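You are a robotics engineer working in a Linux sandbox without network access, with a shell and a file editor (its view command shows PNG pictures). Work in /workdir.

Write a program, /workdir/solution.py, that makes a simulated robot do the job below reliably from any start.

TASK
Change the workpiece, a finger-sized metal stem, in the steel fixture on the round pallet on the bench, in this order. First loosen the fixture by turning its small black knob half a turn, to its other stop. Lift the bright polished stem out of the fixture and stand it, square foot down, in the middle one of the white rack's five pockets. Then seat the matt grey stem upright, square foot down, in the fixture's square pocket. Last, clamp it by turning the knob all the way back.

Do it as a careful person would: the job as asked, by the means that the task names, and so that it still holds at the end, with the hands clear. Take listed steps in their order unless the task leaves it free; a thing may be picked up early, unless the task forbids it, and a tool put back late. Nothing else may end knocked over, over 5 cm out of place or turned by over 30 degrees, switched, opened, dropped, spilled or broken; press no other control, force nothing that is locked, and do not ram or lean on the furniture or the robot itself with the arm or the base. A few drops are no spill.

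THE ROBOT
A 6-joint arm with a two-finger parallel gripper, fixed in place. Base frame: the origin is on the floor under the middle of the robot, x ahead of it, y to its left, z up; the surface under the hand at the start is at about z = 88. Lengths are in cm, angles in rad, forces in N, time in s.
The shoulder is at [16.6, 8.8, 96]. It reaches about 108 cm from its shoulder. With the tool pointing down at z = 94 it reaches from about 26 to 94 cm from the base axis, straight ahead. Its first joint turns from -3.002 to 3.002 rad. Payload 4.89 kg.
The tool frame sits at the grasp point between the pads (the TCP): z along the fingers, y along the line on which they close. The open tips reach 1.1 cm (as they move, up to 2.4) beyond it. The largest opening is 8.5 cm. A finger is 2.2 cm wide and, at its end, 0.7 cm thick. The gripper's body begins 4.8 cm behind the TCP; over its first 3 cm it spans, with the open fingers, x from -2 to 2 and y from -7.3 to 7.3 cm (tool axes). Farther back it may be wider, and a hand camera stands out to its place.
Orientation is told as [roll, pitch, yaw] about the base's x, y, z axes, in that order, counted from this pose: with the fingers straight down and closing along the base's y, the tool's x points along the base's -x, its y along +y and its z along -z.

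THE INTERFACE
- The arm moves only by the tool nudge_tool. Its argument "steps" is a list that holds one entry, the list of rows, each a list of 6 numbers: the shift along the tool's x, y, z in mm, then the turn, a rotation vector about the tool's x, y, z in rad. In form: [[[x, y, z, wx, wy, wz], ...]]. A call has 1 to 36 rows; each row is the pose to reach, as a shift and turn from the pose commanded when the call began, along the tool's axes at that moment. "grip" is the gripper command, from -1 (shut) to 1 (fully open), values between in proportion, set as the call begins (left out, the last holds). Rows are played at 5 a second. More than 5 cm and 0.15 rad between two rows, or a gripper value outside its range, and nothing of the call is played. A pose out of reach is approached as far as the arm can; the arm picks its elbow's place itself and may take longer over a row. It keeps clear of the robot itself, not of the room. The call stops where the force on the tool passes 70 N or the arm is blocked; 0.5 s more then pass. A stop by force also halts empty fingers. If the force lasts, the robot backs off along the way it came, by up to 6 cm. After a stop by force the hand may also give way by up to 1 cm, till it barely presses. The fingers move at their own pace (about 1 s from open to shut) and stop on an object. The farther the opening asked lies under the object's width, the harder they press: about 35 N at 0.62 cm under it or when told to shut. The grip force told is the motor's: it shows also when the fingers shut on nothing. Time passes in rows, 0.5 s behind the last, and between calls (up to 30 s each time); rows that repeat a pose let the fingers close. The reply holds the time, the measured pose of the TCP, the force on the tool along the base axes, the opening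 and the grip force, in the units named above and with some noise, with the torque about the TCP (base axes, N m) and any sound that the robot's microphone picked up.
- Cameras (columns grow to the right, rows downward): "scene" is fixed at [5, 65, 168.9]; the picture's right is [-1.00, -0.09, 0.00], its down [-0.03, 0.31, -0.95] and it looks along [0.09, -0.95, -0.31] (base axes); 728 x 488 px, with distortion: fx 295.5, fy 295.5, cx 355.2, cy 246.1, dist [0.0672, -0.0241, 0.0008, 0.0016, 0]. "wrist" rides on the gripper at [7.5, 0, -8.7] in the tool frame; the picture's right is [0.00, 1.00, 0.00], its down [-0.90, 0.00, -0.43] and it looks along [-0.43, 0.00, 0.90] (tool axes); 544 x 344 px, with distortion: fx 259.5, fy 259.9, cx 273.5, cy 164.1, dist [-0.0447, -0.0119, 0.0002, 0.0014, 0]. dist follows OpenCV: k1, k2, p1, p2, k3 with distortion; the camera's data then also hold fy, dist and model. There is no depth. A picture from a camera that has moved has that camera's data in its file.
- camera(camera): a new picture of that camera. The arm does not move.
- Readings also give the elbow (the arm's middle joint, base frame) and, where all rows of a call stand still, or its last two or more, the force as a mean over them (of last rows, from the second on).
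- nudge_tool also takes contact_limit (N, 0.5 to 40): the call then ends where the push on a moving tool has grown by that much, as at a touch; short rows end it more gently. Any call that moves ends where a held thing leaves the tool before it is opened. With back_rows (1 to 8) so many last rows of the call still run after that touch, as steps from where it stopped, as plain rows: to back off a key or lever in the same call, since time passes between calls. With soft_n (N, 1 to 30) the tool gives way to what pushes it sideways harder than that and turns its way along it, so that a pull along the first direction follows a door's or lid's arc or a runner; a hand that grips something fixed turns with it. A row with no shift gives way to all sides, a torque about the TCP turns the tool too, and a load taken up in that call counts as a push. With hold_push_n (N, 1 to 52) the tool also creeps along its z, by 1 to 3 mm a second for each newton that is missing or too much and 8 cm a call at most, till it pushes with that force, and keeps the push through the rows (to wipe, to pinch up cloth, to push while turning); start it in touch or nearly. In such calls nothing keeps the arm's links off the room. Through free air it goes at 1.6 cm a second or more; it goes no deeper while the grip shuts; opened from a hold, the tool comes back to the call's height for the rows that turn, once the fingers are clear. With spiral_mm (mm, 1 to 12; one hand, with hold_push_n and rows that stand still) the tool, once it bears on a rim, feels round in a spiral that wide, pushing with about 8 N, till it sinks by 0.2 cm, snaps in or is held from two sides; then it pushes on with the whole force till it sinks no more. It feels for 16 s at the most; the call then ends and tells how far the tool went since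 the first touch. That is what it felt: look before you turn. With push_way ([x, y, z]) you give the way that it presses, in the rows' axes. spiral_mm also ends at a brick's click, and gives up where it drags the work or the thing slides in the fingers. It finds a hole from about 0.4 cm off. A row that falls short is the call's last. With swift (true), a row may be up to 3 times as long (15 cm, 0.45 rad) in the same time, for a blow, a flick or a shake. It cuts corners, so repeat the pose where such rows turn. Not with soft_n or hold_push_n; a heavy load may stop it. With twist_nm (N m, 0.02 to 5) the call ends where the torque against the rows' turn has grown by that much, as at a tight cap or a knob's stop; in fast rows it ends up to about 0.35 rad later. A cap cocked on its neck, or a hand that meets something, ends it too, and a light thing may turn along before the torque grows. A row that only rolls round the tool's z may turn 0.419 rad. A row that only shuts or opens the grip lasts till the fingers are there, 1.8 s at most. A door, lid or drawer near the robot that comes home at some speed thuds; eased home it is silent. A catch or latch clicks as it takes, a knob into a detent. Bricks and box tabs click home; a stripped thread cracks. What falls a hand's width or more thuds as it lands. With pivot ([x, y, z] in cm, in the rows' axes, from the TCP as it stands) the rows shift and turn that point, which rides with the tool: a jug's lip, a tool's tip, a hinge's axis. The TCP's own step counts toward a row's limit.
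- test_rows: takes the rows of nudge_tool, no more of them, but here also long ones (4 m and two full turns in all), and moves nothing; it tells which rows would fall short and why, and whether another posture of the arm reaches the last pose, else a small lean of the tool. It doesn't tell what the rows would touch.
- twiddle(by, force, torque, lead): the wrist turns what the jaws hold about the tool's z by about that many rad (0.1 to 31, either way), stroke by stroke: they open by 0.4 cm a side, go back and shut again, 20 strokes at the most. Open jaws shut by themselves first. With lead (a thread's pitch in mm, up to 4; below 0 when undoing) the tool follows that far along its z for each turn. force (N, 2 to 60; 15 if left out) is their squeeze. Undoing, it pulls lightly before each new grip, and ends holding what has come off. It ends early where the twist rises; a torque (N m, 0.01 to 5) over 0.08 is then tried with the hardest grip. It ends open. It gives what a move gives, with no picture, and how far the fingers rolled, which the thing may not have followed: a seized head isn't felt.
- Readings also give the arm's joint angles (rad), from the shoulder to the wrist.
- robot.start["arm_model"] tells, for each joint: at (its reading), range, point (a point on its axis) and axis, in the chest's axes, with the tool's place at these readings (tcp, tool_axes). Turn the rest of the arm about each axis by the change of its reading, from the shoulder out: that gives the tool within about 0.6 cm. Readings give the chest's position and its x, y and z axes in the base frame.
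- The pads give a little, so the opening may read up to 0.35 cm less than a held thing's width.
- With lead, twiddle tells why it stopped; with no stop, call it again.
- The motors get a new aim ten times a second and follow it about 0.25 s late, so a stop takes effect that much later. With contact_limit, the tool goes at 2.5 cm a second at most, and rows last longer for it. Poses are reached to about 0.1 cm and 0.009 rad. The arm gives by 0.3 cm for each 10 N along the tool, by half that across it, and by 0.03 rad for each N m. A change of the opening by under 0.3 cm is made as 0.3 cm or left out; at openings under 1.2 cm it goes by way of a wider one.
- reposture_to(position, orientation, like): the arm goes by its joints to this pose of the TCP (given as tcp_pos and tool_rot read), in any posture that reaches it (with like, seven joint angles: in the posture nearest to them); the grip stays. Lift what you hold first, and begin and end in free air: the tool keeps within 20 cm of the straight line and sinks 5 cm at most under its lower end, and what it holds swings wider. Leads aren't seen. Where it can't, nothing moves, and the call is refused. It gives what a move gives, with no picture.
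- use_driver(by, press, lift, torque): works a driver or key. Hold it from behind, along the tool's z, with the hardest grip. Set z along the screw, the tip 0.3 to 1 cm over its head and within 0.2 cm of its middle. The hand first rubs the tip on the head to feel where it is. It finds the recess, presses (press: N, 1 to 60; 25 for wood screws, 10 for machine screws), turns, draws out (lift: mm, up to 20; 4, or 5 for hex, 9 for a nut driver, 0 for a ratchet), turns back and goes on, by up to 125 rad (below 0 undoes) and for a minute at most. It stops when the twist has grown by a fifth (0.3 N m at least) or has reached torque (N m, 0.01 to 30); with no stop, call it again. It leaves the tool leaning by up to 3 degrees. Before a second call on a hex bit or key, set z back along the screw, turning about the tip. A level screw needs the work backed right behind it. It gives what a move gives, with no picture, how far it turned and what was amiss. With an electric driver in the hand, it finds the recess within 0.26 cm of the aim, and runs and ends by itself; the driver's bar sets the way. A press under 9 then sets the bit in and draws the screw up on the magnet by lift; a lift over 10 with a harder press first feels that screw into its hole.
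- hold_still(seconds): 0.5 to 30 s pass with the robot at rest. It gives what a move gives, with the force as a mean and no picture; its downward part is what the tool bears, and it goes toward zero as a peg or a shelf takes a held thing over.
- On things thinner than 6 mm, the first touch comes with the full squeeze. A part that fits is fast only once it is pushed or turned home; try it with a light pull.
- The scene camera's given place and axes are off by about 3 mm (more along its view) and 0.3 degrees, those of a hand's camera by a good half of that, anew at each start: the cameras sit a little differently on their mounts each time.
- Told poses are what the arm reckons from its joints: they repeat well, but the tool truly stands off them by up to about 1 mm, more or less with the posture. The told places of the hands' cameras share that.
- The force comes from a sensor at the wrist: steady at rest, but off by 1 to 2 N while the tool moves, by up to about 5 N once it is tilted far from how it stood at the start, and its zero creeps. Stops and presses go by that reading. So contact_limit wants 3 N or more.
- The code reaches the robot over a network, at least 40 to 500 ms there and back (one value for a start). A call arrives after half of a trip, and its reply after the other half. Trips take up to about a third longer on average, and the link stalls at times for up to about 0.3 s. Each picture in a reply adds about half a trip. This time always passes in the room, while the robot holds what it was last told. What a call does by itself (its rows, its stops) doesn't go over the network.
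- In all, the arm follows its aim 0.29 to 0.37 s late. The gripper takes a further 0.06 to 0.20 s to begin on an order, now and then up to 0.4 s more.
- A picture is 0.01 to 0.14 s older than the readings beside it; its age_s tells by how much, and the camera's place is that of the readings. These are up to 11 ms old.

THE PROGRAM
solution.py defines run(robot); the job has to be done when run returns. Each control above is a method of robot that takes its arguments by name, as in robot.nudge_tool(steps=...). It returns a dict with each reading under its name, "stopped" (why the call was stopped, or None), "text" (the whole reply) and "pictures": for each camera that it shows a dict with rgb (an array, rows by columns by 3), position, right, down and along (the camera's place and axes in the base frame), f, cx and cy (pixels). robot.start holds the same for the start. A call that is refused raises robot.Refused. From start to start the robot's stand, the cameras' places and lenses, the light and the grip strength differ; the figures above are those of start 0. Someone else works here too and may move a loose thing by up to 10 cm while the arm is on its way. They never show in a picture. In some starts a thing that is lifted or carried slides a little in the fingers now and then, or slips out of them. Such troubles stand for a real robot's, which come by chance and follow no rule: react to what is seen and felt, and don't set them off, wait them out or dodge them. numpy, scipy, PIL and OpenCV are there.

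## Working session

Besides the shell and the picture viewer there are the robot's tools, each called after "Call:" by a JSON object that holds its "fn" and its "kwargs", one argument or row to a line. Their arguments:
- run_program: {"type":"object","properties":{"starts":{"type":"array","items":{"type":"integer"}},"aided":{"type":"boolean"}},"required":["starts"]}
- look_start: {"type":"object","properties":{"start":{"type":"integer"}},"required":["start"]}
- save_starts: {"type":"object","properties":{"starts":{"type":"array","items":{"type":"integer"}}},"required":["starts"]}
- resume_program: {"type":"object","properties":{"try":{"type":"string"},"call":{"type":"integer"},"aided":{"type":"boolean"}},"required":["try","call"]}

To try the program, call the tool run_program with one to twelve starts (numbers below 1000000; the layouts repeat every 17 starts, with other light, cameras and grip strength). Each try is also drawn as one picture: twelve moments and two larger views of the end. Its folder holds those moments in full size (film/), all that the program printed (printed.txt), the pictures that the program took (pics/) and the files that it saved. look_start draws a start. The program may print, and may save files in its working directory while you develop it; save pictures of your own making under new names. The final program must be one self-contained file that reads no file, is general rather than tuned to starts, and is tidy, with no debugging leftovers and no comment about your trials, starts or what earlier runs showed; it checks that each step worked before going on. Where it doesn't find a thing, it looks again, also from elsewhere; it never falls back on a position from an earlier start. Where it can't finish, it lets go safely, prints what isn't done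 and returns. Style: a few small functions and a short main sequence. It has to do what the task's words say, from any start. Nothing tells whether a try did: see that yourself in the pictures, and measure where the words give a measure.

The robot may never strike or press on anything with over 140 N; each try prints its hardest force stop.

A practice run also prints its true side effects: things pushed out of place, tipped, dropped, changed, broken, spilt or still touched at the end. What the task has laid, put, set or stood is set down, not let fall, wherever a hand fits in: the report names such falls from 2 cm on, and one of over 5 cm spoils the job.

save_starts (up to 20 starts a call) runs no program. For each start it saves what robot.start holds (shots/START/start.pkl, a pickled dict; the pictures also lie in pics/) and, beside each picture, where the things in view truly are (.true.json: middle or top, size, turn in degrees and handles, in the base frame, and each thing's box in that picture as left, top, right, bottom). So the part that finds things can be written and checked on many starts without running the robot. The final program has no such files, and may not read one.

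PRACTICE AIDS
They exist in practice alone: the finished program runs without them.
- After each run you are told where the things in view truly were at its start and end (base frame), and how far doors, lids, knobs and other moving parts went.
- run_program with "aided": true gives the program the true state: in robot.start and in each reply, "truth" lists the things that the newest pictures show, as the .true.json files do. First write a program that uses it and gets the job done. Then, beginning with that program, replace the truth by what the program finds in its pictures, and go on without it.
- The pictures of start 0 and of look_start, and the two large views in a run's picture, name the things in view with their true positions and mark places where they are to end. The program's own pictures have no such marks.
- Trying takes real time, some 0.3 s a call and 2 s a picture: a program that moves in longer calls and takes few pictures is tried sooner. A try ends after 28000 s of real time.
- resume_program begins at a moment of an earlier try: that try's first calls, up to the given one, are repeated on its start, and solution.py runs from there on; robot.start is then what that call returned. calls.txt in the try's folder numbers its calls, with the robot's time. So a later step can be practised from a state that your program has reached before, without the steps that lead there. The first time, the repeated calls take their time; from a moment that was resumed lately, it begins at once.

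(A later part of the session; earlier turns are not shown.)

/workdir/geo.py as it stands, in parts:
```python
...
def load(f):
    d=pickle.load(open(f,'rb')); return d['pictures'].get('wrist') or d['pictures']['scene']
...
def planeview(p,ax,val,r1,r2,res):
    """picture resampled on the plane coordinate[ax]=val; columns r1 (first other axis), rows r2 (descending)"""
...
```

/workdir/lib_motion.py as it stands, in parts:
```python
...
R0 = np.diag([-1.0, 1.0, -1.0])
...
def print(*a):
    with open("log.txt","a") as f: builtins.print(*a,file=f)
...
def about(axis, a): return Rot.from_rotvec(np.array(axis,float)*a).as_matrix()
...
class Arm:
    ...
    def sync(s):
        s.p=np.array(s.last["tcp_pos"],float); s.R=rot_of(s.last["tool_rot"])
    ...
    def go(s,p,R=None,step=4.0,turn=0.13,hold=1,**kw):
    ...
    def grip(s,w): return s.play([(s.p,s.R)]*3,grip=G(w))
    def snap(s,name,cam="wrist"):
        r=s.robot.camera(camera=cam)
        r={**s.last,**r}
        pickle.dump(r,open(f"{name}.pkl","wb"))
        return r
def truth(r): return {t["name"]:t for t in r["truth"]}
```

Call:
{"fn": "run_program", "kwargs": {
  "starts": [0,1,2,3,4,5,6,7,8,9,10,11],
  "aided": true
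}}

```text
start 0: the program ran to its end; ended at 187 s after 115 calls; force stops 0; side effects: none; picture: runs/008_start0/film.png
truly, at the start (base frame, cm): fixture knob middle [80.7, 11.6, 102.6], turned to -0.0 degrees (shut 0.0, open 180.0); bright stem middle [89.2, 11.7, 104.9], turned 90.0 degrees; finished rack third pocket top [58.5, 10.0, 88.8], turned -90.0 degrees; matt stem middle [68.4, 9.9, 92.6], turned -90.0 degrees; fixture pocket top [89.0, 11.6, 101.0], turned 90.0 degrees; digital scale tare button middle [56.7, -18.5, 89.9], slid to -0.0 (shut 0.0, open 0.2); ink pad middle [60.5, -31.0, 88.6], turned -92.0 degrees
truly, at the end (base frame, cm): fixture knob middle [80.7, 11.6, 102.6], turned to 0.0 degrees (shut 0.0, open 180.0); bright stem middle [58.6, 10.1, 92.6], turned 91.0 degrees; finished rack third pocket top [58.5, 10.0, 88.8], turned -90.0 degrees; fixture pocket top [89.0, 11.6, 101.0], turned 90.0 degrees; fixture jaw middle [87.2, 11.6, 101.7], slid to 0.0 (shut 0.0, open 0.5); fixture pallet middle [85.0, 12.0, 96.6], turned 90.0 degrees; raw rack middle [68.5, 10.0, 89.2], turned -90.0 degrees; finished rack middle [58.5, 10.0, 89.2], turned -90.0 degrees; steel parts dish middle [93.0, -7.5, 90.1], turned -90.0 degrees; digital scale middle [65.3, -13.0, 88.9], turned -90.0 degrees; oil pad tin middle [83.0, -16.5, 89.1], turned -90.0 degrees; oil dauber middle [95.0, -19.2, 91.4], turned -90.0 degrees; start button middle [75.0, -27.4, 94.7], slid to -0.0 (shut 0.0, open 0.4); chuck switch middle [86.6, -28.4, 95.1], turned to 0.0 degrees (shut 0.0, open 90.0)
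truly, parts that move: fixture knob turns from 0 (shut) to 180 (open) degrees: -0 at the start, -0 to 180 on the way, 0 at the end; digital scale tare button slides from 0 (shut) to 2 (open) mm: -0 at the start, -0 to -0 on the way, -0 at the end; fixture jaw slides from 0 (shut) to 5 (open) mm: 0.1 at the start, 0 to 5.2 on the way, 0 at the end; start button slides from 0 (shut) to 4 (open) mm: -0 at the start, -0 to -0 on the way, -0 at the end; chuck switch turns from 0 (shut) to 90 (open) degrees: 0 at the start, 0 to 0 on the way, 0 at the end; right bench drawer slides from 0 (shut) to 360 (open) mm: 0 at the start, 0 to 0 on the way, 0 at the end

start 1: the program ran to its end; ended at 194 s after 115 calls; force stops 0; side effects: none; picture: runs/008_start1/film.png
truly, at the start (base frame, cm): fixture knob middle [80.7, 1.6, 102.6], turned to -0.0 degrees (shut 0.0, open 180.0); bright stem middle [89.2, 1.7, 104.9], turned 90.0 degrees; finished rack third pocket top [58.5, 0.0, 88.8], turned -90.0 degrees; matt stem middle [68.4, -0.1, 92.6], turned -90.0 degrees; fixture pocket top [89.0, 1.6, 101.0], turned 90.0 degrees
truly, at the end (base frame, cm): fixture knob middle [80.7, 1.6, 102.6], turned to 0.0 degrees (shut 0.0, open 180.0); bright stem middle [58.7, 0.1, 92.6], turned 90.0 degrees; finished rack third pocket top [58.5, 0.0, 88.8], turned -90.0 degrees; matt stem middle [86.8, 14.2, 89.2], turned 81.0 degrees; fixture pocket top [89.0, 1.6, 101.0], turned 90.0 degrees; fixture jaw middle [87.2, 1.6, 101.7], slid to 0.0 (shut 0.0, open 0.5); fixture pallet middle [85.0, 2.0, 96.6], turned 90.0 degrees; raw rack middle [68.5, 0.0, 89.2], turned -90.0 degrees; finished rack middle [58.5, 0.0, 89.2], turned -90.0 degrees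; gauge pin middle [62.0, 18.0, 91.8], turned -90.0 degrees; gauge pin middle [62.0, 22.0, 91.8], turned -90.0 degrees; steel parts dish middle [93.0, -17.5, 90.1], turned -90.0 degrees; gauge pin middle [62.0, 26.0, 91.8], turned -90.0 degrees; pin holder middle [62.0, 24.0, 89.4], turned -90.0 degrees; digital scale middle [65.3, -23.0, 88.9], turned -90.0 degrees; oil pad tin middle [83.0, -26.5, 89.1], turned -90.0 degrees
truly, parts that move: fixture knob turns from 0 (shut) to 180 (open) degrees: -0 at the start, -0 to 180 on the way, 0 at the end; fixture jaw slides from 0 (shut) to 5 (open) mm: 0.1 at the start, 0 to 5.2 on the way, 0 at the end; digital scale tare button slides from 0 (shut) to 2 (open) mm: -0 at the start, -0 to -0 on the way, -0 at the end; right bench drawer slides from 0 (shut) to 360 (open) mm: 0 at the start, 0 to 0 on the way, 0 at the end; start button slides from 0 (shut) to 4 (open) mm: -0 at the start, -0 to -0 on the way, -0 at the end

start 2: the program ran to its end; ended at 184 s after 115 calls; force stops 0; side effects: none; picture: runs/008_start2/film.png
truly, at the start (base frame, cm): fixture knob middle [80.7, 6.6, 102.6], turned to -0.0 degrees (shut 0.0, open 180.0); bright stem middle [89.2, 6.7, 104.9], turned 90.0 degrees; finished rack third pocket top [58.5, 5.0, 88.8], turned -90.0 degrees; matt stem middle [68.4, 4.9, 92.6], turned -90.0 degrees; fixture pocket top [89.0, 6.6, 101.0], turned 90.0 degrees
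truly, at the end (base frame, cm): fixture knob middle [80.7, 6.6, 102.6], turned to 132.3 degrees (shut 0.0, open 180.0); bright stem middle [58.7, 5.1, 92.6], turned 90.0 degrees; finished rack third pocket top [58.5, 5.0, 88.8], turned -90.0 degrees; matt stem middle [87.8, 7.8, 105.2], turned -93.0 degrees; fixture pocket top [89.0, 6.6, 101.0], turned 90.0 degrees; fixture pallet middle [85.0, 7.0, 96.6], turned 90.0 degrees; raw rack middle [68.5, 5.0, 89.2], turned -90.0 degrees; finished rack middle [58.5, 5.0, 89.2], turned -90.0 degrees; gauge pin middle [62.0, 23.0, 91.8], turned -90.0 degrees; gauge pin middle [62.0, 27.0, 91.8], turned -90.0 degrees; steel parts dish middle [93.0, -12.5, 90.1], turned -90.0 degrees; pin holder middle [62.0, 29.0, 89.4], turned -90.0 degrees; digital scale middle [65.3, -18.0, 88.9], turned -90.0 degrees; oil pad tin middle [83.0, -21.5, 89.1], turned -90.0 degrees; oil dauber middle [95.0, -24.2, 91.4], turned -90.0 degrees; start button middle [75.0, -32.4, 94.7], slid to -0.0 (shut 0.0, open 0.4)
truly, parts that move: fixture knob turns from 0 (shut) to 180 (open) degrees: -0 at the start, -0 to 180 on the way, 132.3 at the end; digital scale tare button slides from 0 (shut) to 2 (open) mm: -0 at the start, -0 to -0 on the way, -0 at the end; fixture jaw slides from 0 (shut) to 5 (open) mm: 0.1 at the start, 0.1 to 5.2 on the way, 4.3 at the end; start button slides from 0 (shut) to 4 (open) mm: -0 at the start, -0 to -0 on the way, -0 at the end; right bench drawer slides from 0 (shut) to 360 (open) mm: 0 at the start, 0 to 0 on the way, 0 at the end; chuck switch turns from 0 (shut) to 90 (open) degrees: 0 at the start, 0 to 0 on the way, 0 at the end

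start 3: the program ran to its end; ended at 200 s after 123 calls; force stops 0; side effects: none; picture: runs/008_start3/film.png
truly, at the start (base frame, cm): fixture knob middle [80.7, 11.6, 102.6], turned to -0.0 degrees (shut 0.0, open 180.0); bright stem middle [89.2, 11.7, 104.9], turned 90.0 degrees; finished rack third pocket top [58.5, 10.0, 88.8], turned -90.0 degrees; matt stem middle [68.4, 9.9, 92.6], turned -90.0 degrees; fixture pocket top [89.0, 11.6, 101.0], turned 90.0 degrees; gauge pin middle [62.0, 28.0, 91.8], turned -90.0 degrees; gauge pin middle [62.0, 32.0, 91.8], turned -90.0 degrees; gauge pin middle [62.0, 36.0, 91.8], turned -90.0 degrees; gauge pin middle [62.0, 40.0, 91.8], turned -90.0 degrees; pin holder middle [62.0, 34.0, 89.4], turned -90.0 degrees; finished rack middle [58.5, 10.0, 89.2], turned -90.0 degrees
truly, at the end (base frame, cm): fixture knob middle [80.7, 11.6, 102.6], turned to 0.0 degrees (shut 0.0, open 180.0); bright stem middle [64.3, 9.1, 91.2], turned 41.0 degrees; finished rack third pocket top [58.5, 10.0, 88.8], turned -90.0 degrees; matt stem middle [89.1, 11.3, 106.1], turned -89.0 degrees; fixture pocket top [89.0, 11.6, 101.0], turned 90.0 degrees; fixture pallet middle [85.0, 12.0, 96.6], turned 90.0 degrees; raw rack middle [68.5, 10.0, 89.2], turned -90.0 degrees; finished rack middle [58.5, 10.0, 89.2], turned -90.0 degrees; gauge pin middle [62.0, 28.0, 91.8], turned -90.0 degrees; gauge pin middle [62.0, 32.0, 91.8], turned -90.0 degrees; steel parts dish middle [93.0, -7.5, 90.1], turned -90.0 degrees; gauge pin middle [62.0, 36.0, 91.8], turned -90.0 degrees; pin holder middle [62.0, 34.0, 89.4], turned -90.0 degrees; digital scale middle [65.3, -13.0, 88.9], turned -90.0 degrees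; oil pad tin middle [83.0, -16.5, 89.1], turned -90.0 degrees; gauge pin middle [62.0, 40.0, 91.8], turned -90.0 degrees
truly, parts that move: fixture knob turns from 0 (shut) to 180 (open) degrees: -0 at the start, -0 to 180 on the way, 0 at the end; digital scale tare button slides from 0 (shut) to 2 (open) mm: -0 at the start, -0 to -0 on the way, -0 at the end; fixture jaw slides from 0 (shut) to 5 (open) mm: 0.1 at the start, 0 to 5.2 on the way, 0 at the end; right bench drawer slides from 0 (shut) to 360 (open) mm: 0 at the start, 0 to 0 on the way, 0 at the end; start button slides from 0 (shut) to 4 (open) mm: -0 at the start, -0 to -0 on the way, -0 at the end

start 4: the program ran to its end; ended at 200 s after 115 calls; force stops 0; side effects: none; picture: runs/008_start4/film.png
truly, at the start (base frame, cm): fixture knob middle [80.7, 1.6, 102.6], turned to -0.0 degrees (shut 0.0, open 180.0); bright stem middle [89.2, 1.7, 104.9], turned 90.0 degrees; finished rack third pocket top [58.5, 0.0, 88.8], turned -90.0 degrees; matt stem middle [68.4, -0.1, 92.6], turned -90.0 degrees; fixture pocket top [89.0, 1.6, 101.0], turned 90.0 degrees; digital scale tare button middle [56.7, -28.5, 89.9], slid to -0.0 (shut 0.0, open 0.2); digital scale middle [65.3, -23.0, 88.9], turned -90.0 degrees; ink pad middle [60.5, -41.0, 88.6], turned -92.0 degrees
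truly, at the end (base frame, cm): fixture knob middle [80.7, 1.6, 102.6], turned to 101.4 degrees (shut 0.0, open 180.0); bright stem middle [58.7, 0.1, 92.6], turned 90.0 degrees; finished rack third pocket top [58.5, 0.0, 88.8], turned -90.0 degrees; matt stem middle [89.0, 1.0, 105.0], turned -90.0 degrees; fixture pocket top [89.0, 1.6, 101.0], turned 90.0 degrees; fixture pallet middle [85.0, 2.0, 96.6], turned 90.0 degrees; raw rack middle [68.5, 0.0, 89.2], turned -90.0 degrees; finished rack middle [58.5, 0.0, 89.2], turned -90.0 degrees; gauge pin middle [62.0, 18.0, 91.8], turned -90.0 degrees; gauge pin middle [62.0, 22.0, 91.8], turned -90.0 degrees; steel parts dish middle [93.0, -17.5, 90.1], turned -90.0 degrees; gauge pin middle [62.0, 26.0, 91.8], turned -90.0 degrees; pin holder middle [62.0, 24.0, 89.4], turned -90.0 degrees; digital scale middle [65.3, -23.0, 88.9], turned -90.0 degrees; oil pad tin middle [83.0, -26.5, 89.1], turned -90.0 degrees; gauge pin middle [62.0, 30.0, 91.8], turned -90.0 degrees
truly, parts that move: fixture knob turns from 0 (shut) to 180 (open) degrees: -0 at the start, -0 to 180 on the way, 101.4 at the end; digital scale tare button slides from 0 (shut) to 2 (open) mm: -0 at the start, -0 to -0 on the way, -0 at the end; fixture jaw slides from 0 (shut) to 5 (open) mm: 0.1 at the start, 0.1 to 5.2 on the way, 3 at the end; right bench drawer slides from 0 (shut) to 360 (open) mm: 0 at the start, 0 to 0 on the way, 0 at the end; start button slides from 0 (shut) to 4 (open) mm: -0 at the start, -0 to -0 on the way, -0 at the end

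start 5: the program ran to its end; ended at 183 s after 115 calls; force stops 0; side effects: none; picture: runs/008_start5/film.png
truly, at the start (base frame, cm): fixture knob middle [80.7, 6.6, 102.6], turned to -0.0 degrees (shut 0.0, open 180.0); bright stem middle [89.2, 6.7, 104.9], turned 90.0 degrees; finished rack third pocket top [58.5, 5.0, 88.8], turned -90.0 degrees; matt stem middle [68.4, 4.9, 92.6], turned -90.0 degrees; fixture pocket top [89.0, 6.6, 101.0], turned 90.0 degrees; gauge pin middle [62.0, 23.0, 91.8], turned -90.0 degrees; finished rack middle [58.5, 5.0, 89.2], turned -90.0 degrees; gauge pin middle [62.0, 27.0, 91.8], turned -90.0 degrees; gauge pin middle [62.0, 31.0, 91.8], turned -90.0 degrees; pin holder middle [62.0, 29.0, 89.4], turned -90.0 degrees
truly, at the end (base frame, cm): fixture knob middle [80.7, 6.6, 102.6], turned to 0.0 degrees (shut 0.0, open 180.0); bright stem middle [58.7, 5.2, 92.6], turned 90.0 degrees; finished rack third pocket top [58.5, 5.0, 88.8], turned -90.0 degrees; matt stem middle [86.7, 6.1, 104.4], turned -80.0 degrees; fixture pocket top [89.0, 6.6, 101.0], turned 90.0 degrees; fixture pallet middle [85.0, 7.0, 96.6], turned 90.0 degrees; raw rack middle [68.5, 5.0, 89.2], turned -90.0 degrees; finished rack middle [58.5, 5.0, 89.2], turned -90.0 degrees; gauge pin middle [62.0, 23.0, 91.8], turned -90.0 degrees; gauge pin middle [62.0, 27.0, 91.8], turned -90.0 degrees; steel parts dish middle [93.0, -12.5, 90.1], turned -90.0 degrees; gauge pin middle [62.0, 31.0, 91.8], turned -90.0 degrees; pin holder middle [62.0, 29.0, 89.4], turned -90.0 degrees; digital scale middle [65.3, -18.0, 88.9], turned -90.0 degrees; oil pad tin middle [83.0, -21.5, 89.1], turned -90.0 degrees; gauge pin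 middle [62.0, 35.0, 91.8], turned -90.0 degrees
truly, parts that move: fixture knob turns from 0 (shut) to 180 (open) degrees: -0 at the start, -0 to 180 on the way, 0 at the end; digital scale tare button slides from 0 (shut) to 2 (open) mm: -0 at the start, -0 to -0 on the way, -0 at the end; fixture jaw slides from 0 (shut) to 5 (open) mm: 0.1 at the start, 0 to 5.2 on the way, 0 at the end; right bench drawer slides from 0 (shut) to 360 (open) mm: 0 at the start, 0 to 0 on the way, 0 at the end

start 6: the program ran to its end; ended at 217 s after 107 calls; force stops 0; side effects: none; picture: runs/008_start6/film.png
truly, at the start (base frame, cm): fixture knob middle [80.7, 11.6, 102.6], turned to -0.0 degrees (shut 0.0, open 180.0); bright stem middle [89.2, 11.7, 104.9], turned 90.0 degrees; finished rack third pocket top [58.5, 10.0, 88.8], turned -90.0 degrees; matt stem middle [68.4, 9.9, 92.6], turned -90.0 degrees; fixture pocket top [89.0, 11.6, 101.0], turned 90.0 degrees
truly, at the end (base frame, cm): fixture knob middle [80.7, 11.6, 102.6], turned to -0.0 degrees (shut 0.0, open 180.0); bright stem middle [61.6, 10.9, 91.1], turned -79.0 degrees; finished rack third pocket top [58.5, 10.0, 88.8], turned -90.0 degrees; matt stem middle [89.0, 11.5, 104.9], turned -90.0 degrees; fixture pocket top [89.0, 11.6, 101.0], turned 90.0 degrees; fixture jaw middle [87.2, 11.6, 101.7], slid to 0.01 (shut 0.0, open 0.5); fixture pallet middle [85.0, 12.0, 96.6], turned 90.0 degrees; raw rack middle [68.5, 10.0, 89.2], turned -90.0 degrees; finished rack middle [58.5, 10.0, 89.2], turned -90.0 degrees; gauge pin middle [62.0, 28.0, 91.8], turned -90.0 degrees; gauge pin middle [62.0, 32.0, 91.8], turned -90.0 degrees; steel parts dish middle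 [93.0, -7.5, 90.1], turned -90.0 degrees; gauge pin middle [62.0, 36.0, 91.8], turned -90.0 degrees; pin holder middle [62.0, 34.0, 89.4], turned -90.0 degrees; digital scale middle [65.3, -13.0, 88.9], turned -90.0 degrees; oil pad tin middle [83.0, -16.5, 89.1], turned -90.0 degrees
truly, parts that move: fixture knob turns from 0 (shut) to 180 (open) degrees: -0 at the start, -0 to 180 on the way, -0 at the end; digital scale tare button slides from 0 (shut) to 2 (open) mm: -0 at the start, -0 to -0 on the way, -0 at the end; fixture jaw slides from 0 (shut) to 5 (open) mm: 0.1 at the start, 0.1 to 5.2 on the way, 0.1 at the end; right bench drawer slides from 0 (shut) to 360 (open) mm: 0 at the start, 0 to 0 on the way, 0 at the end

start 7: the program ran to its end; ended at 191 s after 123 calls; force stops 0; side effects: none; picture: runs/008_start7/film.png
truly, at the start (base frame, cm): fixture knob middle [80.7, 1.6, 102.6], turned to -0.0 degrees (shut 0.0, open 180.0); bright stem middle [89.2, 1.7, 104.9], turned 90.0 degrees; finished rack third pocket top [58.5, 0.0, 88.8], turned -90.0 degrees; matt stem middle [68.4, -0.1, 92.6], turned -90.0 degrees; fixture pocket top [89.0, 1.6, 101.0], turned 90.0 degrees; gauge pin middle [62.0, 18.0, 91.8], turned -90.0 degrees; gauge pin middle [62.0, 22.0, 91.8], turned -90.0 degrees; gauge pin middle [62.0, 26.0, 91.8], turned -90.0 degrees; gauge pin middle [62.0, 30.0, 91.8], turned -90.0 degrees; pin holder middle [62.0, 24.0, 89.4], turned -90.0 degrees
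truly, at the end (base frame, cm): fixture knob middle [80.7, 1.6, 102.6], turned to 0.0 degrees (shut 0.0, open 180.0); bright stem middle [62.8, 0.3, 91.0], turned 22.0 degrees; finished rack third pocket top [58.5, 0.0, 88.8], turned -90.0 degrees; matt stem middle [89.0, 1.3, 106.1], turned -89.0 degrees; fixture pocket top [89.0, 1.6, 101.0], turned 90.0 degrees; fixture pallet middle [85.0, 2.0, 96.6], turned 90.0 degrees; raw rack middle [68.5, 0.0, 89.2], turned -90.0 degrees; finished rack middle [58.5, 0.0, 89.2], turned -90.0 degrees; gauge pin middle [62.0, 18.0, 91.8], turned -90.0 degrees; gauge pin middle [62.0, 22.0, 91.8], turned -90.0 degrees; steel parts dish middle [93.0, -17.5, 90.1], turned -90.0 degrees; gauge pin middle [62.0, 26.0, 91.8], turned -90.0 degrees; pin holder middle [62.0, 24.0, 89.4], turned -90.0 degrees; digital scale middle [65.3, -23.0, 88.9], turned -90.0 degrees; oil pad tin middle [83.0, -26.5, 89.1], turned -90.0 degrees; oil dauber middle [95.0, -29.2, 91.4], turned -90.0 degrees
truly, parts that move: fixture knob turns from 0 (shut) to 180 (open) degrees: -0 at the start, -0 to 180 on the way, 0 at the end; fixture jaw slides from 0 (shut) to 5 (open) mm: 0.1 at the start, 0 to 5.2 on the way, 0 at the end; digital scale tare button slides from 0 (shut) to 2 (open) mm: -0 at the start, -0 to -0 on the way, -0 at the end; right bench drawer slides from 0 (shut) to 360 (open) mm: 0 at the start, 0 to 0 on the way, 0 at the end

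start 8: the program ran to its end; ended at 208 s after 123 calls; force stops 0; side effects: none; picture: runs/008_start8/film.png
truly, at the start (base frame, cm): fixture knob middle [80.7, 6.6, 102.6], turned to -0.0 degrees (shut 0.0, open 180.0); bright stem middle [89.2, 6.7, 104.9], turned 90.0 degrees; finished rack third pocket top [58.5, 5.0, 88.8], turned -90.0 degrees; matt stem middle [68.4, 4.9, 92.6], turned -90.0 degrees; fixture pocket top [89.0, 6.6, 101.0], turned 90.0 degrees
truly, at the end (base frame, cm): fixture knob middle [80.7, 6.6, 102.6], turned to 0.0 degrees (shut 0.0, open 180.0); bright stem middle [53.1, 1.4, 90.0], turned -21.0 degrees; finished rack third pocket top [58.5, 5.0, 88.8], turned -90.0 degrees; matt stem middle [96.7, 9.6, 88.8], turned -75.0 degrees; fixture pocket top [89.0, 6.6, 101.0], turned 90.0 degrees; fixture jaw middle [87.2, 6.6, 101.7], slid to 0.0 (shut 0.0, open 0.5); fixture pallet middle [85.0, 7.0, 96.6], turned 90.0 degrees; raw rack middle [68.5, 5.0, 89.2], turned -90.0 degrees; finished rack middle [58.5, 5.0, 89.2], turned -90.0 degrees; gauge pin middle [62.0, 23.0, 91.8], turned -90.0 degrees; gauge pin middle [62.0, 27.0, 91.8], turned -90.0 degrees; steel parts dish middle [93.0, -12.5, 90.1], turned -90.0 degrees; gauge pin middle [62.0, 31.0, 91.8], turned -90.0 degrees; pin holder middle [62.0, 29.0, 89.4], turned -90.0 degrees; digital scale middle [65.3, -18.0, 88.9], turned -90.0 degrees; oil pad tin middle [83.0, -21.5, 89.1], turned -90.0 degrees
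truly, parts that move: fixture knob turns from 0 (shut) to 180 (open) degrees: -0 at the start, -0 to 180 on the way, 0 at the end; digital scale tare button slides from 0 (shut) to 2 (open) mm: -0 at the start, -0 to -0 on the way, -0 at the end; fixture jaw slides from 0 (shut) to 5 (open) mm: 0.1 at the start, 0 to 5.2 on the way, 0 at the end; right bench drawer slides from 0 (shut) to 360 (open) mm: 0 at the start, 0 to 0 on the way, 0 at the end; start button slides from 0 (shut) to 4 (open) mm: -0 at the start, -0 to -0 on the way, -0 at the end

start 9: the program ran to its end; ended at 190 s after 115 calls; force stops 0; side effects: none; picture: runs/008_start9/film.png
truly, at the start (base frame, cm): fixture knob middle [80.7, 11.6, 102.6], turned to -0.0 degrees (shut 0.0, open 180.0); bright stem middle [89.2, 11.7, 104.9], turned 90.0 degrees; finished rack third pocket top [58.5, 10.0, 88.8], turned -90.0 degrees; matt stem middle [68.4, 9.9, 92.6], turned -90.0 degrees; fixture pocket top [89.0, 11.6, 101.0], turned 90.0 degrees; gauge pin middle [62.0, 32.0, 91.8], turned -90.0 degrees; gauge pin middle [62.0, 36.0, 91.8], turned -90.0 degrees; gauge pin middle [62.0, 28.0, 91.8], turned -90.0 degrees
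truly, at the end (base frame, cm): fixture knob middle [80.7, 11.6, 102.6], turned to 0.0 degrees (shut 0.0, open 180.0); bright stem middle [58.7, 10.0, 92.6], turned 90.0 degrees; finished rack third pocket top [58.5, 10.0, 88.8], turned -90.0 degrees; matt stem middle [86.8, 11.5, 104.4], turned -85.0 degrees; fixture pocket top [89.0, 11.6, 101.0], turned 90.0 degrees; fixture pallet middle [85.0, 12.0, 96.6], turned 90.0 degrees; raw rack middle [68.5, 10.0, 89.2], turned -90.0 degrees; finished rack middle [58.5, 10.0, 89.2], turned -90.0 degrees; gauge pin middle [62.0, 28.0, 91.8], turned -90.0 degrees; gauge pin middle [62.0, 32.0, 91.8], turned -90.0 degrees; steel parts dish middle [93.0, -7.5, 90.1], turned -90.0 degrees; gauge pin middle [62.0, 36.0, 91.8], turned -90.0 degrees; pin holder middle [62.0, 34.0, 89.4], turned -90.0 degrees; digital scale middle [65.3, -13.0, 88.9], turned -90.0 degrees; oil pad tin middle [83.0, -16.5, 89.1], turned -90.0 degrees; oil dauber middle [95.0, -19.2, 91.4], turned -90.0 degrees
truly, parts that move: fixture knob turns from 0 (shut) to 180 (open) degrees: -0 at the start, -0 to 180 on the way, 0 at the end; digital scale tare button slides from 0 (shut) to 2 (open) mm: -0 at the start, -0 to -0 on the way, -0 at the end; fixture jaw slides from 0 (shut) to 5 (open) mm: 0.1 at the start, 0 to 5.2 on the way, 0 at the end; right bench drawer slides from 0 (shut) to 360 (open) mm: 0 at the start, 0 to 0 on the way, 0 at the end; start button slides from 0 (shut) to 4 (open) mm: -0 at the start, -0 to -0 on the way, -0 at the end

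start 10: the program ran to its end; ended at 228 s after 123 calls; force stops 0; side effects: none; picture: runs/008_start10/film.png
truly, at the start (base frame, cm): fixture knob middle [80.7, 1.6, 102.6], turned to -0.0 degrees (shut 0.0, open 180.0); bright stem middle [89.2, 1.7, 104.9], turned 90.0 degrees; finished rack third pocket top [58.5, 0.0, 88.8], turned -90.0 degrees; matt stem middle [68.4, -0.1, 92.6], turned -90.0 degrees; fixture pocket top [89.0, 1.6, 101.0], turned 90.0 degrees; digital scale tare button middle [56.7, -28.5, 89.9], slid to -0.0 (shut 0.0, open 0.2)
truly, at the end (base frame, cm): fixture knob middle [80.7, 1.6, 102.6], turned to 0.0 degrees (shut 0.0, open 180.0); bright stem middle [61.0, 1.3, 91.2], turned -121.0 degrees; finished rack third pocket top [58.5, 0.1, 88.8], turned -90.0 degrees; matt stem middle [89.1, 1.3, 106.1], turned -90.0 degrees; fixture pocket top [89.0, 1.6, 101.0], turned 90.0 degrees; fixture pallet middle [85.0, 2.0, 96.6], turned 90.0 degrees; raw rack middle [68.5, 0.0, 89.2], turned -90.0 degrees; finished rack middle [58.5, 0.1, 89.2], turned -90.0 degrees; gauge pin middle [62.0, 18.0, 91.8], turned -90.0 degrees; gauge pin middle [62.0, 22.0, 91.8], turned -90.0 degrees; steel parts dish middle [93.0, -17.5, 90.1], turned -90.0 degrees; gauge pin middle [62.0, 26.0, 91.8], turned -90.0 degrees; pin holder middle [62.0, 24.0, 89.4], turned -90.0 degrees; digital scale middle [65.3, -23.0, 88.9], turned -90.0 degrees; oil pad tin middle [83.0, -26.5, 89.1], turned -90.0 degrees; gauge pin middle [62.0, 30.0, 91.8], turned -90.0 degrees
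truly, parts that move: fixture knob turns from 0 (shut) to 180 (open) degrees: -0 at the start, -0 to 180 on the way, 0 at the end; digital scale tare button slides from 0 (shut) to 2 (open) mm: -0 at the start, -0 to -0 on the way, -0 at the end; fixture jaw slides from 0 (shut) to 5 (open) mm: 0.1 at the start, 0 to 5.2 on the way, 0 at the end; right bench drawer slides from 0 (shut) to 360 (open) mm: 0 at the start, 0 to 0 on the way, 0 at the end; start button slides from 0 (shut) to 4 (open) mm: -0 at the start, -0 to -0 on the way, -0 at the end

start 11: the program ran to its end; ended at 183 s after 115 calls; force stops 0; side effects: none; picture: runs/008_start11/film.png
truly, at the start (base frame, cm): fixture knob middle [80.7, 6.6, 102.6], turned to -0.0 degrees (shut 0.0, open 180.0); bright stem middle [89.2, 6.7, 104.9], turned 90.0 degrees; finished rack third pocket top [58.5, 5.0, 88.8], turned -90.0 degrees; matt stem middle [68.4, 4.9, 92.6], turned -90.0 degrees; fixture pocket top [89.0, 6.6, 101.0], turned 90.0 degrees
truly, at the end (base frame, cm): fixture knob middle [80.7, 6.6, 102.6], turned to 0.0 degrees (shut 0.0, open 180.0); bright stem middle [58.7, 5.1, 92.6], turned 90.0 degrees; finished rack third pocket top [58.5, 5.0, 88.8], turned -90.0 degrees; fixture pallet middle [85.0, 7.0, 96.6], turned 90.0 degrees; raw rack middle [68.5, 5.0, 89.2], turned -90.0 degrees; finished rack middle [58.5, 5.0, 89.2], turned -90.0 degrees; gauge pin middle [62.0, 23.0, 91.8], turned -90.0 degrees; gauge pin middle [62.0, 27.0, 91.8], turned -90.0 degrees; steel parts dish middle [93.0, -12.5, 90.1], turned -90.0 degrees; gauge pin middle [62.0, 31.0, 91.8], turned -90.0 degrees; pin holder middle [62.0, 29.0, 89.4], turned -90.0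 degrees; digital scale middle [65.3, -18.0, 88.9], turned -90.0 degrees; oil pad tin middle [83.0, -21.5, 89.1], turned -90.0 degrees; gauge pin middle [62.0, 35.0, 91.8], turned -90.0 degrees; oil dauber middle [95.0, -24.2, 91.4], turned -90.0 degrees; start button middle [75.0, -32.4, 94.7], slid to -0.0 (shut 0.0, open 0.4)
truly, parts that move: fixture knob turns from 0 (shut) to 180 (open) degrees: -0 at the start, -0 to 180 on the way, 0 at the end; digital scale tare button slides from 0 (shut) to 2 (open) mm: -0 at the start, -0 to -0 on the way, -0 at the end; fixture jaw slides from 0 (shut) to 5 (open) mm: 0.1 at the start, 0 to 5.2 on the way, 0 at the end; right bench drawer slides from 0 (shut) to 360 (open) mm: 0 at the start, 0 to 0 on the way, 0 at the end; start button slides from 0 (shut) to 4 (open) mm: -0 at the start, -0 to -0 on the way, -0 at the end; chuck switch turns from 0 (shut) to 90 (open) degrees: 0 at the start, 0 to 0 on the way, 0 at the end
```

```bash
cd /workdir/runs; for s in 0 1 3 6 8; do echo == $s; grep "^TR [bm][3567]" 008_start$s/log.txt | sed 's/fixture knob[^|]*|//; s/| [a-z]* \(rack\|pallet\)[^|]*//g' | awk '{ if ($2 ~ /^b/) sub(/\| matt.*/,""); else sub(/bright stem[^|]*\|/,""); print}' | cut -c4-130; done; grep -A12 "^TR m5" 008_start0/log.txt | grep -v "^ " | cut -c1-170
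```

```text
== 0
b3 78.5 [88.93, 11.75, 110.25] w 1.27 34.9  bright stem:[89.2, 11.7, 107.9] 90.0 0  
b5 84.2 [58.33, 10.08, 97.55] w 1.27 34.7  bright stem:[58.6, 10.0, 95.2] 90.0 0  
b6 0.00 88.8 [58.38, 10.1, 94.99] w 1.27 35.1  bright stem:[58.6, 10.1, 92.6] 90.0 0  
b7 92.1 [58.4, 10.1, 100.97] w 3.51 0.2  bright stem:[58.6, 10.1, 92.6] 91.0 0  
m3 110.8 [68.63, 9.88, 98.11] w 1.27 34.6   matt stem:[68.4, 9.9, 95.6] -89.0 0  
m5 116.1 [88.9, 11.45, 109.88] w 1.27 34.6   matt stem:[88.7, 11.5, 107.4] -86.0 3  
m6 -0.24 131.4 [88.92, 11.27, 108.58] w 1.27 34.6   matt stem:[88.7, 11.3, 106.1] -86.0 3  
m7 134.6 [88.84, 11.25, 114.52] w 3.51 0.0   matt stem:[115.4, 5.5, 67.2] -103.0 90  
== 1
b3 81.2 [88.95, 1.7, 110.29] w 1.29 36.9  bright stem:[89.2, 1.7, 107.9] 90.0 0  
b5 87.3 [58.39, 0.17, 97.6] w 1.29 36.8  bright stem:[58.7, 0.2, 95.2] 90.0 0  
b6 0.00 91.9 [58.44, 0.16, 95.07] w 1.29 36.9  bright stem:[58.7, 0.1, 92.6] 90.0 0  
b7 95.5 [58.39, 0.15, 101.03] w 3.51 0.2  bright stem:[58.7, 0.1, 92.6] 90.0 0  
m3 115.0 [68.56, -0.11, 98.07] w 1.29 36.5   matt stem:[68.4, -0.1, 95.6] -90.0 0  
m5 120.7 [88.87, 1.5, 109.86] w 1.29 36.8   matt stem:[88.7, 1.5, 107.4] -90.0 0  
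m6 -0.24 136.9 [88.83, 1.22, 108.57] w 1.29 36.6   matt stem:[88.6, 1.3, 106.2] -89.0 0  
m7 140.3 [88.79, 1.26, 114.51] w 3.51 0.0   matt stem:[88.5, 15.7, 91.0] -53.0 64  
== 3
b3 80.8 [88.94, 11.73, 110.33] w 1.28 40.5  bright stem:[89.1, 11.7, 107.0] 98.0 4  
b5 86.9 [58.39, 10.1, 97.56] w 1.28 40.3  bright stem:[58.6, 10.1, 94.2] 98.0 4  
b6 -0.24 99.3 [58.42, 10.04, 97.57] w 1.28 40.7  bright stem:[58.6, 10.1, 94.2] 98.0 4  
b7 102.9 [58.47, 10.0, 103.47] w 3.53 0.1  bright stem:[64.3, 9.1, 91.2] 41.0 91  
m3 122.2 [68.63, 9.85, 98.04] w 1.28 40.9   matt stem:[68.4, 9.9, 95.7] -90.0 0  
m5 127.8 [88.94, 11.5, 109.71] w 1.28 40.6   matt stem:[88.7, 11.6, 107.4] -88.0 2  
m6 -0.24 144.5 [88.93, 11.17, 108.46] w 1.28 40.8   matt stem:[88.7, 11.2, 106.1] -88.0 2  
m7 148.1 [88.91, 11.18, 114.4] w 3.53 0.1   matt stem:[88.7, 11.3, 106.1] -88.0 2  
== 6
b3 95.4 [88.98, 11.68, 110.33] w 1.27 31.8  bright stem:[89.0, 11.7, 106.4] 97.0 6  
b5 103.2 [58.5, 10.12, 98.01] w 1.27 31.5  bright stem:[58.5, 10.1, 94.1] 97.0 7  
b6 0.00 109.3 [58.35, 10.08, 95.3] w 1.24 31.8  bright stem:[58.6, 9.9, 94.2] 93.0 14  
b7 113.8 [58.28, 10.16, 101.34] w 3.51 0.1  bright stem:[61.6, 10.9, 91.1] -79.0 84  
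m3 138.0 [68.48, 9.94, 98.08] w 1.27 31.8   matt stem:[68.4, 9.9, 95.6] -90.0 0  
m5 145.3 [88.9, 11.63, 109.67] w 1.27 31.6   matt stem:[88.8, 11.6, 107.2] -90.0 0  
m6 0.00 150.9 [88.88, 11.58, 107.36] w 1.27 32.1   matt stem:[88.8, 11.5, 104.9] -89.0 0  
m7 155.3 [88.86, 11.59, 113.37] w 3.51 0.1   matt stem:[88.8, 11.5, 104.9] -89.0 0  
== 8
b3 81.6 [88.95, 6.75, 110.28] w 1.28 37.8  bright stem:[89.2, 6.8, 107.9] 91.0 0  
b5 87.8 [58.42, 5.11, 97.55] w 1.28 37.4  bright stem:[58.7, 5.1, 95.3] 93.0 6  
b6 -0.24 102.7 [58.39, 4.91, 96.6] w 1.28 37.8  bright stem:[58.7, 4.9, 94.3] 93.0 6  
b7 106.1 [58.38, 4.89, 102.58] w 3.52 0.1  bright stem:[53.1, 1.4, 90.0] -21.0 111  
m3 125.8 [68.59, 4.89, 98.05] w 1.28 37.8   matt stem:[68.4, 5.0, 95.6] -90.0 0  
m5 131.5 [88.84, 6.48, 109.76] w 1.28 37.8   matt stem:[88.6, 6.6, 107.3] -90.0 0  
m6 -0.24 147.6 [88.84, 6.22, 108.58] w 1.28 37.4   matt stem:[88.6, 6.3, 106.1] -90.0 0  
m7 151.0 [88.87, 6.21, 114.54] w 3.52 0.0   matt stem:[97.0, 9.5, 89.0] -7.0 93  
TR m5 116.1 [88.9, 11.45, 109.88] w 1.27 34.6 fixture knob:[80.7, 11.6, 102.6]   180.0 | bright stem:[58.6, 10.1, 92.6] 91.0 0  | matt stem:[88.7, 11.5, 107.4] -86.0 3  |
t 117.4 go [ 88.9   11.47 109.29] [-0.067 -0.259  0.017] {} -> [88.91, 11.47, 109.3] [-0.065, -0.259, 0.017] F [0.1, 0.3, -0.1] M [-0.05, 0.03, 0.0] w 1.27 35.3 None
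t 119.4 go [ 88.9   11.47 106.99] [-0.067 -0.259  0.017] {'contact_limit': 4} -> [88.92, 11.47, 108.55] [-0.063, -0.258, 0.017] F [0.7, 0.5, 0.5] M [-0.06, 0.08, 0.0] w 1
t 120.5 go [ 88.9   11.59 109.29] [-0.063 -0.258  0.017] {} -> [88.91, 11.59, 109.25] [-0.065, -0.258, 0.017] F [0.1, 0.4, -0.9] M [-0.07, 0.02, -0.02] w 1.27 34.5 None
t 122.3 go [ 88.9   11.59 106.99] [-0.063 -0.258  0.017] {'contact_limit': 4} -> [88.89, 11.57, 108.74] [-0.065, -0.258, 0.017] F [0.5, 0.3, 0.5] M [-0.05, 0.06, 0.0] w 1
t 123.4 go [ 88.9   11.35 109.29] [-0.065 -0.258  0.017] {} -> [88.95, 11.37, 109.25] [-0.065, -0.258, 0.017] F [0.0, 0.1, -0.4] M [-0.03, 0.03, 0.0] w 1.27 34.6 None
t 125.4 go [ 88.9   11.35 106.99] [-0.065 -0.258  0.017] {'contact_limit': 4} -> [88.92, 11.37, 108.56] [-0.065, -0.258, 0.017] F [0.2, 0.8, 0.8] M [-0.11, 0.03, -0.02] w
t 126.5 go [ 88.9   11.71 109.29] [-0.065 -0.258  0.017] {} -> [88.89, 11.68, 109.24] [-0.065, -0.258, 0.017] F [0.3, 0.0, -0.8] M [-0.01, 0.05, -0.01] w 1.27 35.0 None
t 128.3 go [ 88.9   11.71 106.99] [-0.065 -0.258  0.017] {'contact_limit': 4} -> [88.89, 11.67, 108.74] [-0.065, -0.258, 0.017] F [0.1, 0.5, 0.6] M [-0.07, -0.01, -0.01] 
```

```bash
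cd /workdir; python3 - <<'EOF'
from geo import *
ims=[]
for f,y in [('runs/008_start1/p0.pkl',1.6),('runs/008_start1/m6.pkl',1.6),('runs/008_start5/p0.pkl',6.6),('runs/008_start9/p0.pkl',11.6),('runs/003_start1/a6.pkl',1.6),('runs/008_start1/f0.pkl',1.6)]:
    ims.append(planeview(load(f),2,102.4,(84,93.5),(y-3,y+3),0.018)[:330,:520])
cv2.imwrite('tmp/c1.png',np.vstack([np.hstack(ims[:3]),np.hstack(ims[3:])]))
EOF
for s in 2 4 5 7 9 10 11; do echo == $s; grep "^TR [bm][356]" runs/008_start$s/log.txt | sed 's/fixture knob[^|]*|//; s/| [a-z]* \(rack\|pallet\)[^|]*//g' | awk '{ if ($2 ~ /^b/) sub(/\| matt.*/,""); else sub(/bright stem[^|]*\|/,""); print}' | cut -c4-130; done
```

```text
== 2
b3 77.0 [88.96, 6.68, 110.24] w 1.29 19.3  bright stem:[89.2, 6.7, 107.9] 90.0 0  
b5 82.4 [58.32, 5.11, 97.54] w 1.29 19.7  bright stem:[58.6, 5.1, 95.2] 90.0 0  
b6 0.00 86.7 [58.39, 5.13, 95.02] w 1.29 20.1  bright stem:[58.7, 5.1, 92.6] 90.0 0  
m3 107.3 [68.64, 4.88, 98.08] w 1.29 19.5   matt stem:[68.4, 4.9, 95.7] -90.0 0  
m5 112.3 [88.9, 6.46, 109.72] w 1.29 19.5   matt stem:[88.7, 6.5, 107.4] -90.0 0  
m6 -0.24 127.3 [88.88, 6.25, 108.51] w 1.29 19.9   matt stem:[88.6, 6.3, 106.1] -89.0 0  
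== 4
b3 84.2 [88.92, 1.73, 110.28] w 1.28 21.0  bright stem:[89.2, 1.7, 107.9] 90.0 0  
b5 90.4 [58.42, 0.12, 97.63] w 1.28 20.9  bright stem:[58.7, 0.1, 95.2] 90.0 0  
b6 0.00 95.2 [58.43, 0.1, 95.07] w 1.28 20.5  bright stem:[58.7, 0.1, 92.6] 90.0 0  
m3 118.9 [68.52, -0.08, 98.08] w 1.28 21.0   matt stem:[68.4, 0.0, 95.7] -90.0 0  
m5 124.7 [88.85, 1.53, 109.73] w 1.28 20.3   matt stem:[88.7, 1.6, 107.3] -90.0 0  
m6 -0.24 141.6 [88.98, 1.21, 108.52] w 1.28 20.5   matt stem:[88.8, 1.3, 106.1] -89.0 0  
== 5
b3 76.8 [88.91, 6.76, 110.16] w 1.27 42.7  bright stem:[89.2, 6.7, 107.8] 90.0 0  
b5 82.2 [58.35, 5.19, 97.54] w 1.27 42.6  bright stem:[58.6, 5.2, 95.2] 90.0 0  
b6 0.00 86.6 [58.38, 5.21, 95.03] w 1.27 42.8  bright stem:[58.7, 5.2, 92.6] 90.0 0  
m3 107.7 [68.64, 4.91, 98.09] w 1.27 42.9   matt stem:[68.4, 4.9, 95.7] -90.0 0  
m5 112.7 [88.91, 6.42, 109.68] w 1.27 42.8   matt stem:[88.7, 6.4, 107.3] -90.0 0  
m6 -0.24 127.9 [88.98, 6.26, 108.51] w 1.27 43.5   matt stem:[88.7, 6.3, 106.2] -89.0 0  
== 7
b3 77.9 [88.94, 1.73, 110.23] w 1.29 38.3  bright stem:[89.2, 1.7, 107.8] 90.0 0  
b5 83.4 [58.38, 0.12, 97.65] w 1.29 38.2  bright stem:[58.5, 0.1, 94.2] 98.0 5  
b6 -0.24 95.0 [58.42, 0.07, 97.57] w 1.29 37.8  bright stem:[58.5, 0.1, 94.1] 96.0 7  
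m3 116.1 [68.54, -0.18, 97.99] w 1.29 38.0   matt stem:[68.4, -0.2, 95.7] -89.0 0  
m5 121.2 [88.94, 1.47, 109.57] w 1.29 37.3   matt stem:[88.7, 1.5, 107.3] -87.0 3  
m6 -0.24 137.3 [88.87, 1.26, 108.4] w 1.29 38.0   matt stem:[88.6, 1.3, 106.2] -87.0 3  
== 9
b3 80.2 [88.97, 11.71, 110.21] w 1.27 36.1  bright stem:[89.2, 11.7, 107.8] 90.0 0  
b5 85.9 [58.41, 10.08, 97.59] w 1.27 36.7  bright stem:[58.6, 10.1, 95.2] 90.0 0  
b6 0.00 90.5 [58.44, 10.1, 95.04] w 1.27 36.8  bright stem:[58.7, 10.1, 92.6] 90.0 0  
m3 112.5 [68.62, 9.86, 98.1] w 1.27 36.3   matt stem:[68.5, 9.9, 95.7] -90.0 0  
m5 117.9 [88.9, 11.47, 109.83] w 1.27 36.8   matt stem:[88.7, 11.5, 107.4] -89.0 0  
m6 -0.24 133.2 [88.89, 11.17, 108.63] w 1.27 36.7   matt stem:[88.7, 11.2, 106.1] -89.0 0  
== 10
b3 90.5 [88.93, 1.73, 110.21] w 1.29 43.8  bright stem:[89.1, 1.7, 107.4] 91.0 2  
b5 97.7 [58.37, 0.17, 97.52] w 1.29 43.7  bright stem:[58.4, 0.1, 94.7] 95.0 4  
b6 -0.24 112.5 [58.38, -0.09, 97.11] w 1.29 44.0  bright stem:[58.4, -0.1, 94.3] 95.0 4  
m3 139.1 [68.63, -0.13, 97.99] w 1.29 43.9   matt stem:[68.4, -0.1, 95.6] -89.0 0  
m5 145.9 [88.94, 1.47, 109.65] w 1.29 43.2   matt stem:[88.7, 1.5, 107.3] -89.0 0  
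m6 -0.24 164.4 [88.9, 1.22, 108.53] w 1.29 44.3   matt stem:[88.7, 1.2, 106.2] -89.0 0  
== 11
b3 76.7 [88.95, 6.75, 110.26] w 1.29 21.7  bright stem:[89.2, 6.7, 107.9] 90.0 0  
b5 82.2 [58.39, 5.18, 97.57] w 1.29 22.0  bright stem:[58.7, 5.1, 95.2] 90.0 0  
b6 0.00 86.7 [58.4, 5.2, 95.03] w 1.29 22.1  bright stem:[58.7, 5.1, 92.7] 90.0 0  
m3 107.7 [68.67, 4.88, 98.05] w 1.29 21.5   matt stem:[68.4, 4.9, 95.6] -90.0 0  
m5 112.8 [88.88, 6.45, 109.73] w 1.29 21.8   matt stem:[88.6, 6.5, 107.3] -90.0 0  
m6 -0.24 127.9 [88.9, 6.22, 108.58] w 1.29 21.6   matt stem:[88.6, 6.2, 106.1] -89.0 0  
```

View /workdir/tmp/c1.png

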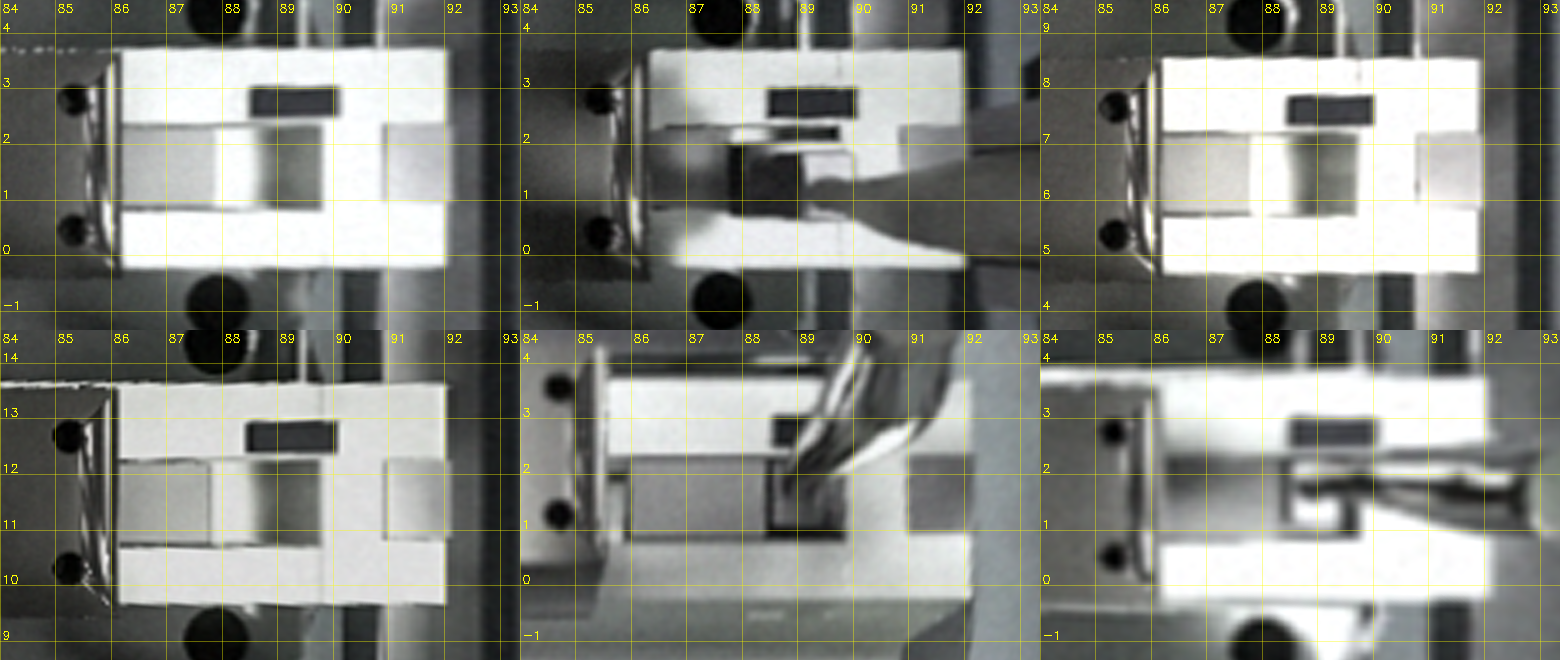

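```bash
cd /workdir; cp solution.py aided1.py; grep "^TR m3" runs/008_start5/log.txt | cut -c1-40; grep -n " 10[5-9]\." runs/008_start5/calls.txt; cat lib_motion.py > solution.py; cat >> solution.py <<'EOF'
def look(target,dist,az,el):
    d=np.array([np.cos(el)*np.cos(az),np.cos(el)*np.sin(az),-np.sin(el)])
    R=about([0,0,1],az)@about([0,1,0],-(np.pi/2-el-0.445+0.15))@R0
    return np.array(target)-dist*d-R@np.array([7.5,0,-8.7]),R
def run(robot):
    a=Arm(robot)
    r=robot.nudge_tool(steps=[[[0,0,0,0,0,0]]]); a.last=r; a.sync()
    y=5
    a.go(a.p+[0,0,2]); a.go(a.p+[0,7.5,0]); a.go(a.p+[-10,0,0]); a.snap("h0")
    a.go([a.p[0],a.p[1],96.3],step=0.2,contact_limit=3); a.snap("h1")
    a.grip(8.5); a.go(a.p+[0,0,10])
    T=truth(a.snap("h2")); print(T["matt stem"])
    c=np.array(T["matt stem"]["centre"])
    def v(name,*k,safe=106):
        p,R=look(*k)
        a.go([a.p[0],a.p[1],max(a.p[2],safe)])
        a.go([p[0],p[1],max(p[2],safe)],R)
        a.go(p,R); a.snap(name)
    t=c+[0,0,-1.5]
    for i,(az,el,d) in enumerate([(0,0.75,16),(0,1.1,17),(0.8,0.75,17),(1.57,0.7,17),(1.57,1.1,17),(2.3,0.8,17),(-0.8,0.75,17),(-1.57,0.7,17),(-2.3,0.8,17)]):
        if i==6: a.go([a.p[0],a.p[1],106]); a.go(a.p,R0)
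        v(f"s{i}",t,d,az,el)
    a.go([a.p[0],a.p[1],115]); a.go(a.p,R0)
    for i,(az,el,d) in enumerate([(0,0.9,15),(0,1.15,15),(1.57,0.8,16),(0.8,0.8,16),(-0.8,0.8,16),(-1.57,0.8,16)]):
        v(f"p{i}",[89,y+1.6,102.2],d,az,el,safe=111)
    print(truth(a.snap("end"))) 
EOF
```

```text
TR m3 107.7 [68.64, 4.91, 98.09] w 1.27 
68:68 105.5 s nudge_tool
69:69 105.5 s camera
70:70 107.7 s nudge_tool
71:71 107.7 s camera
72:72 109.4 s nudge_tool
```

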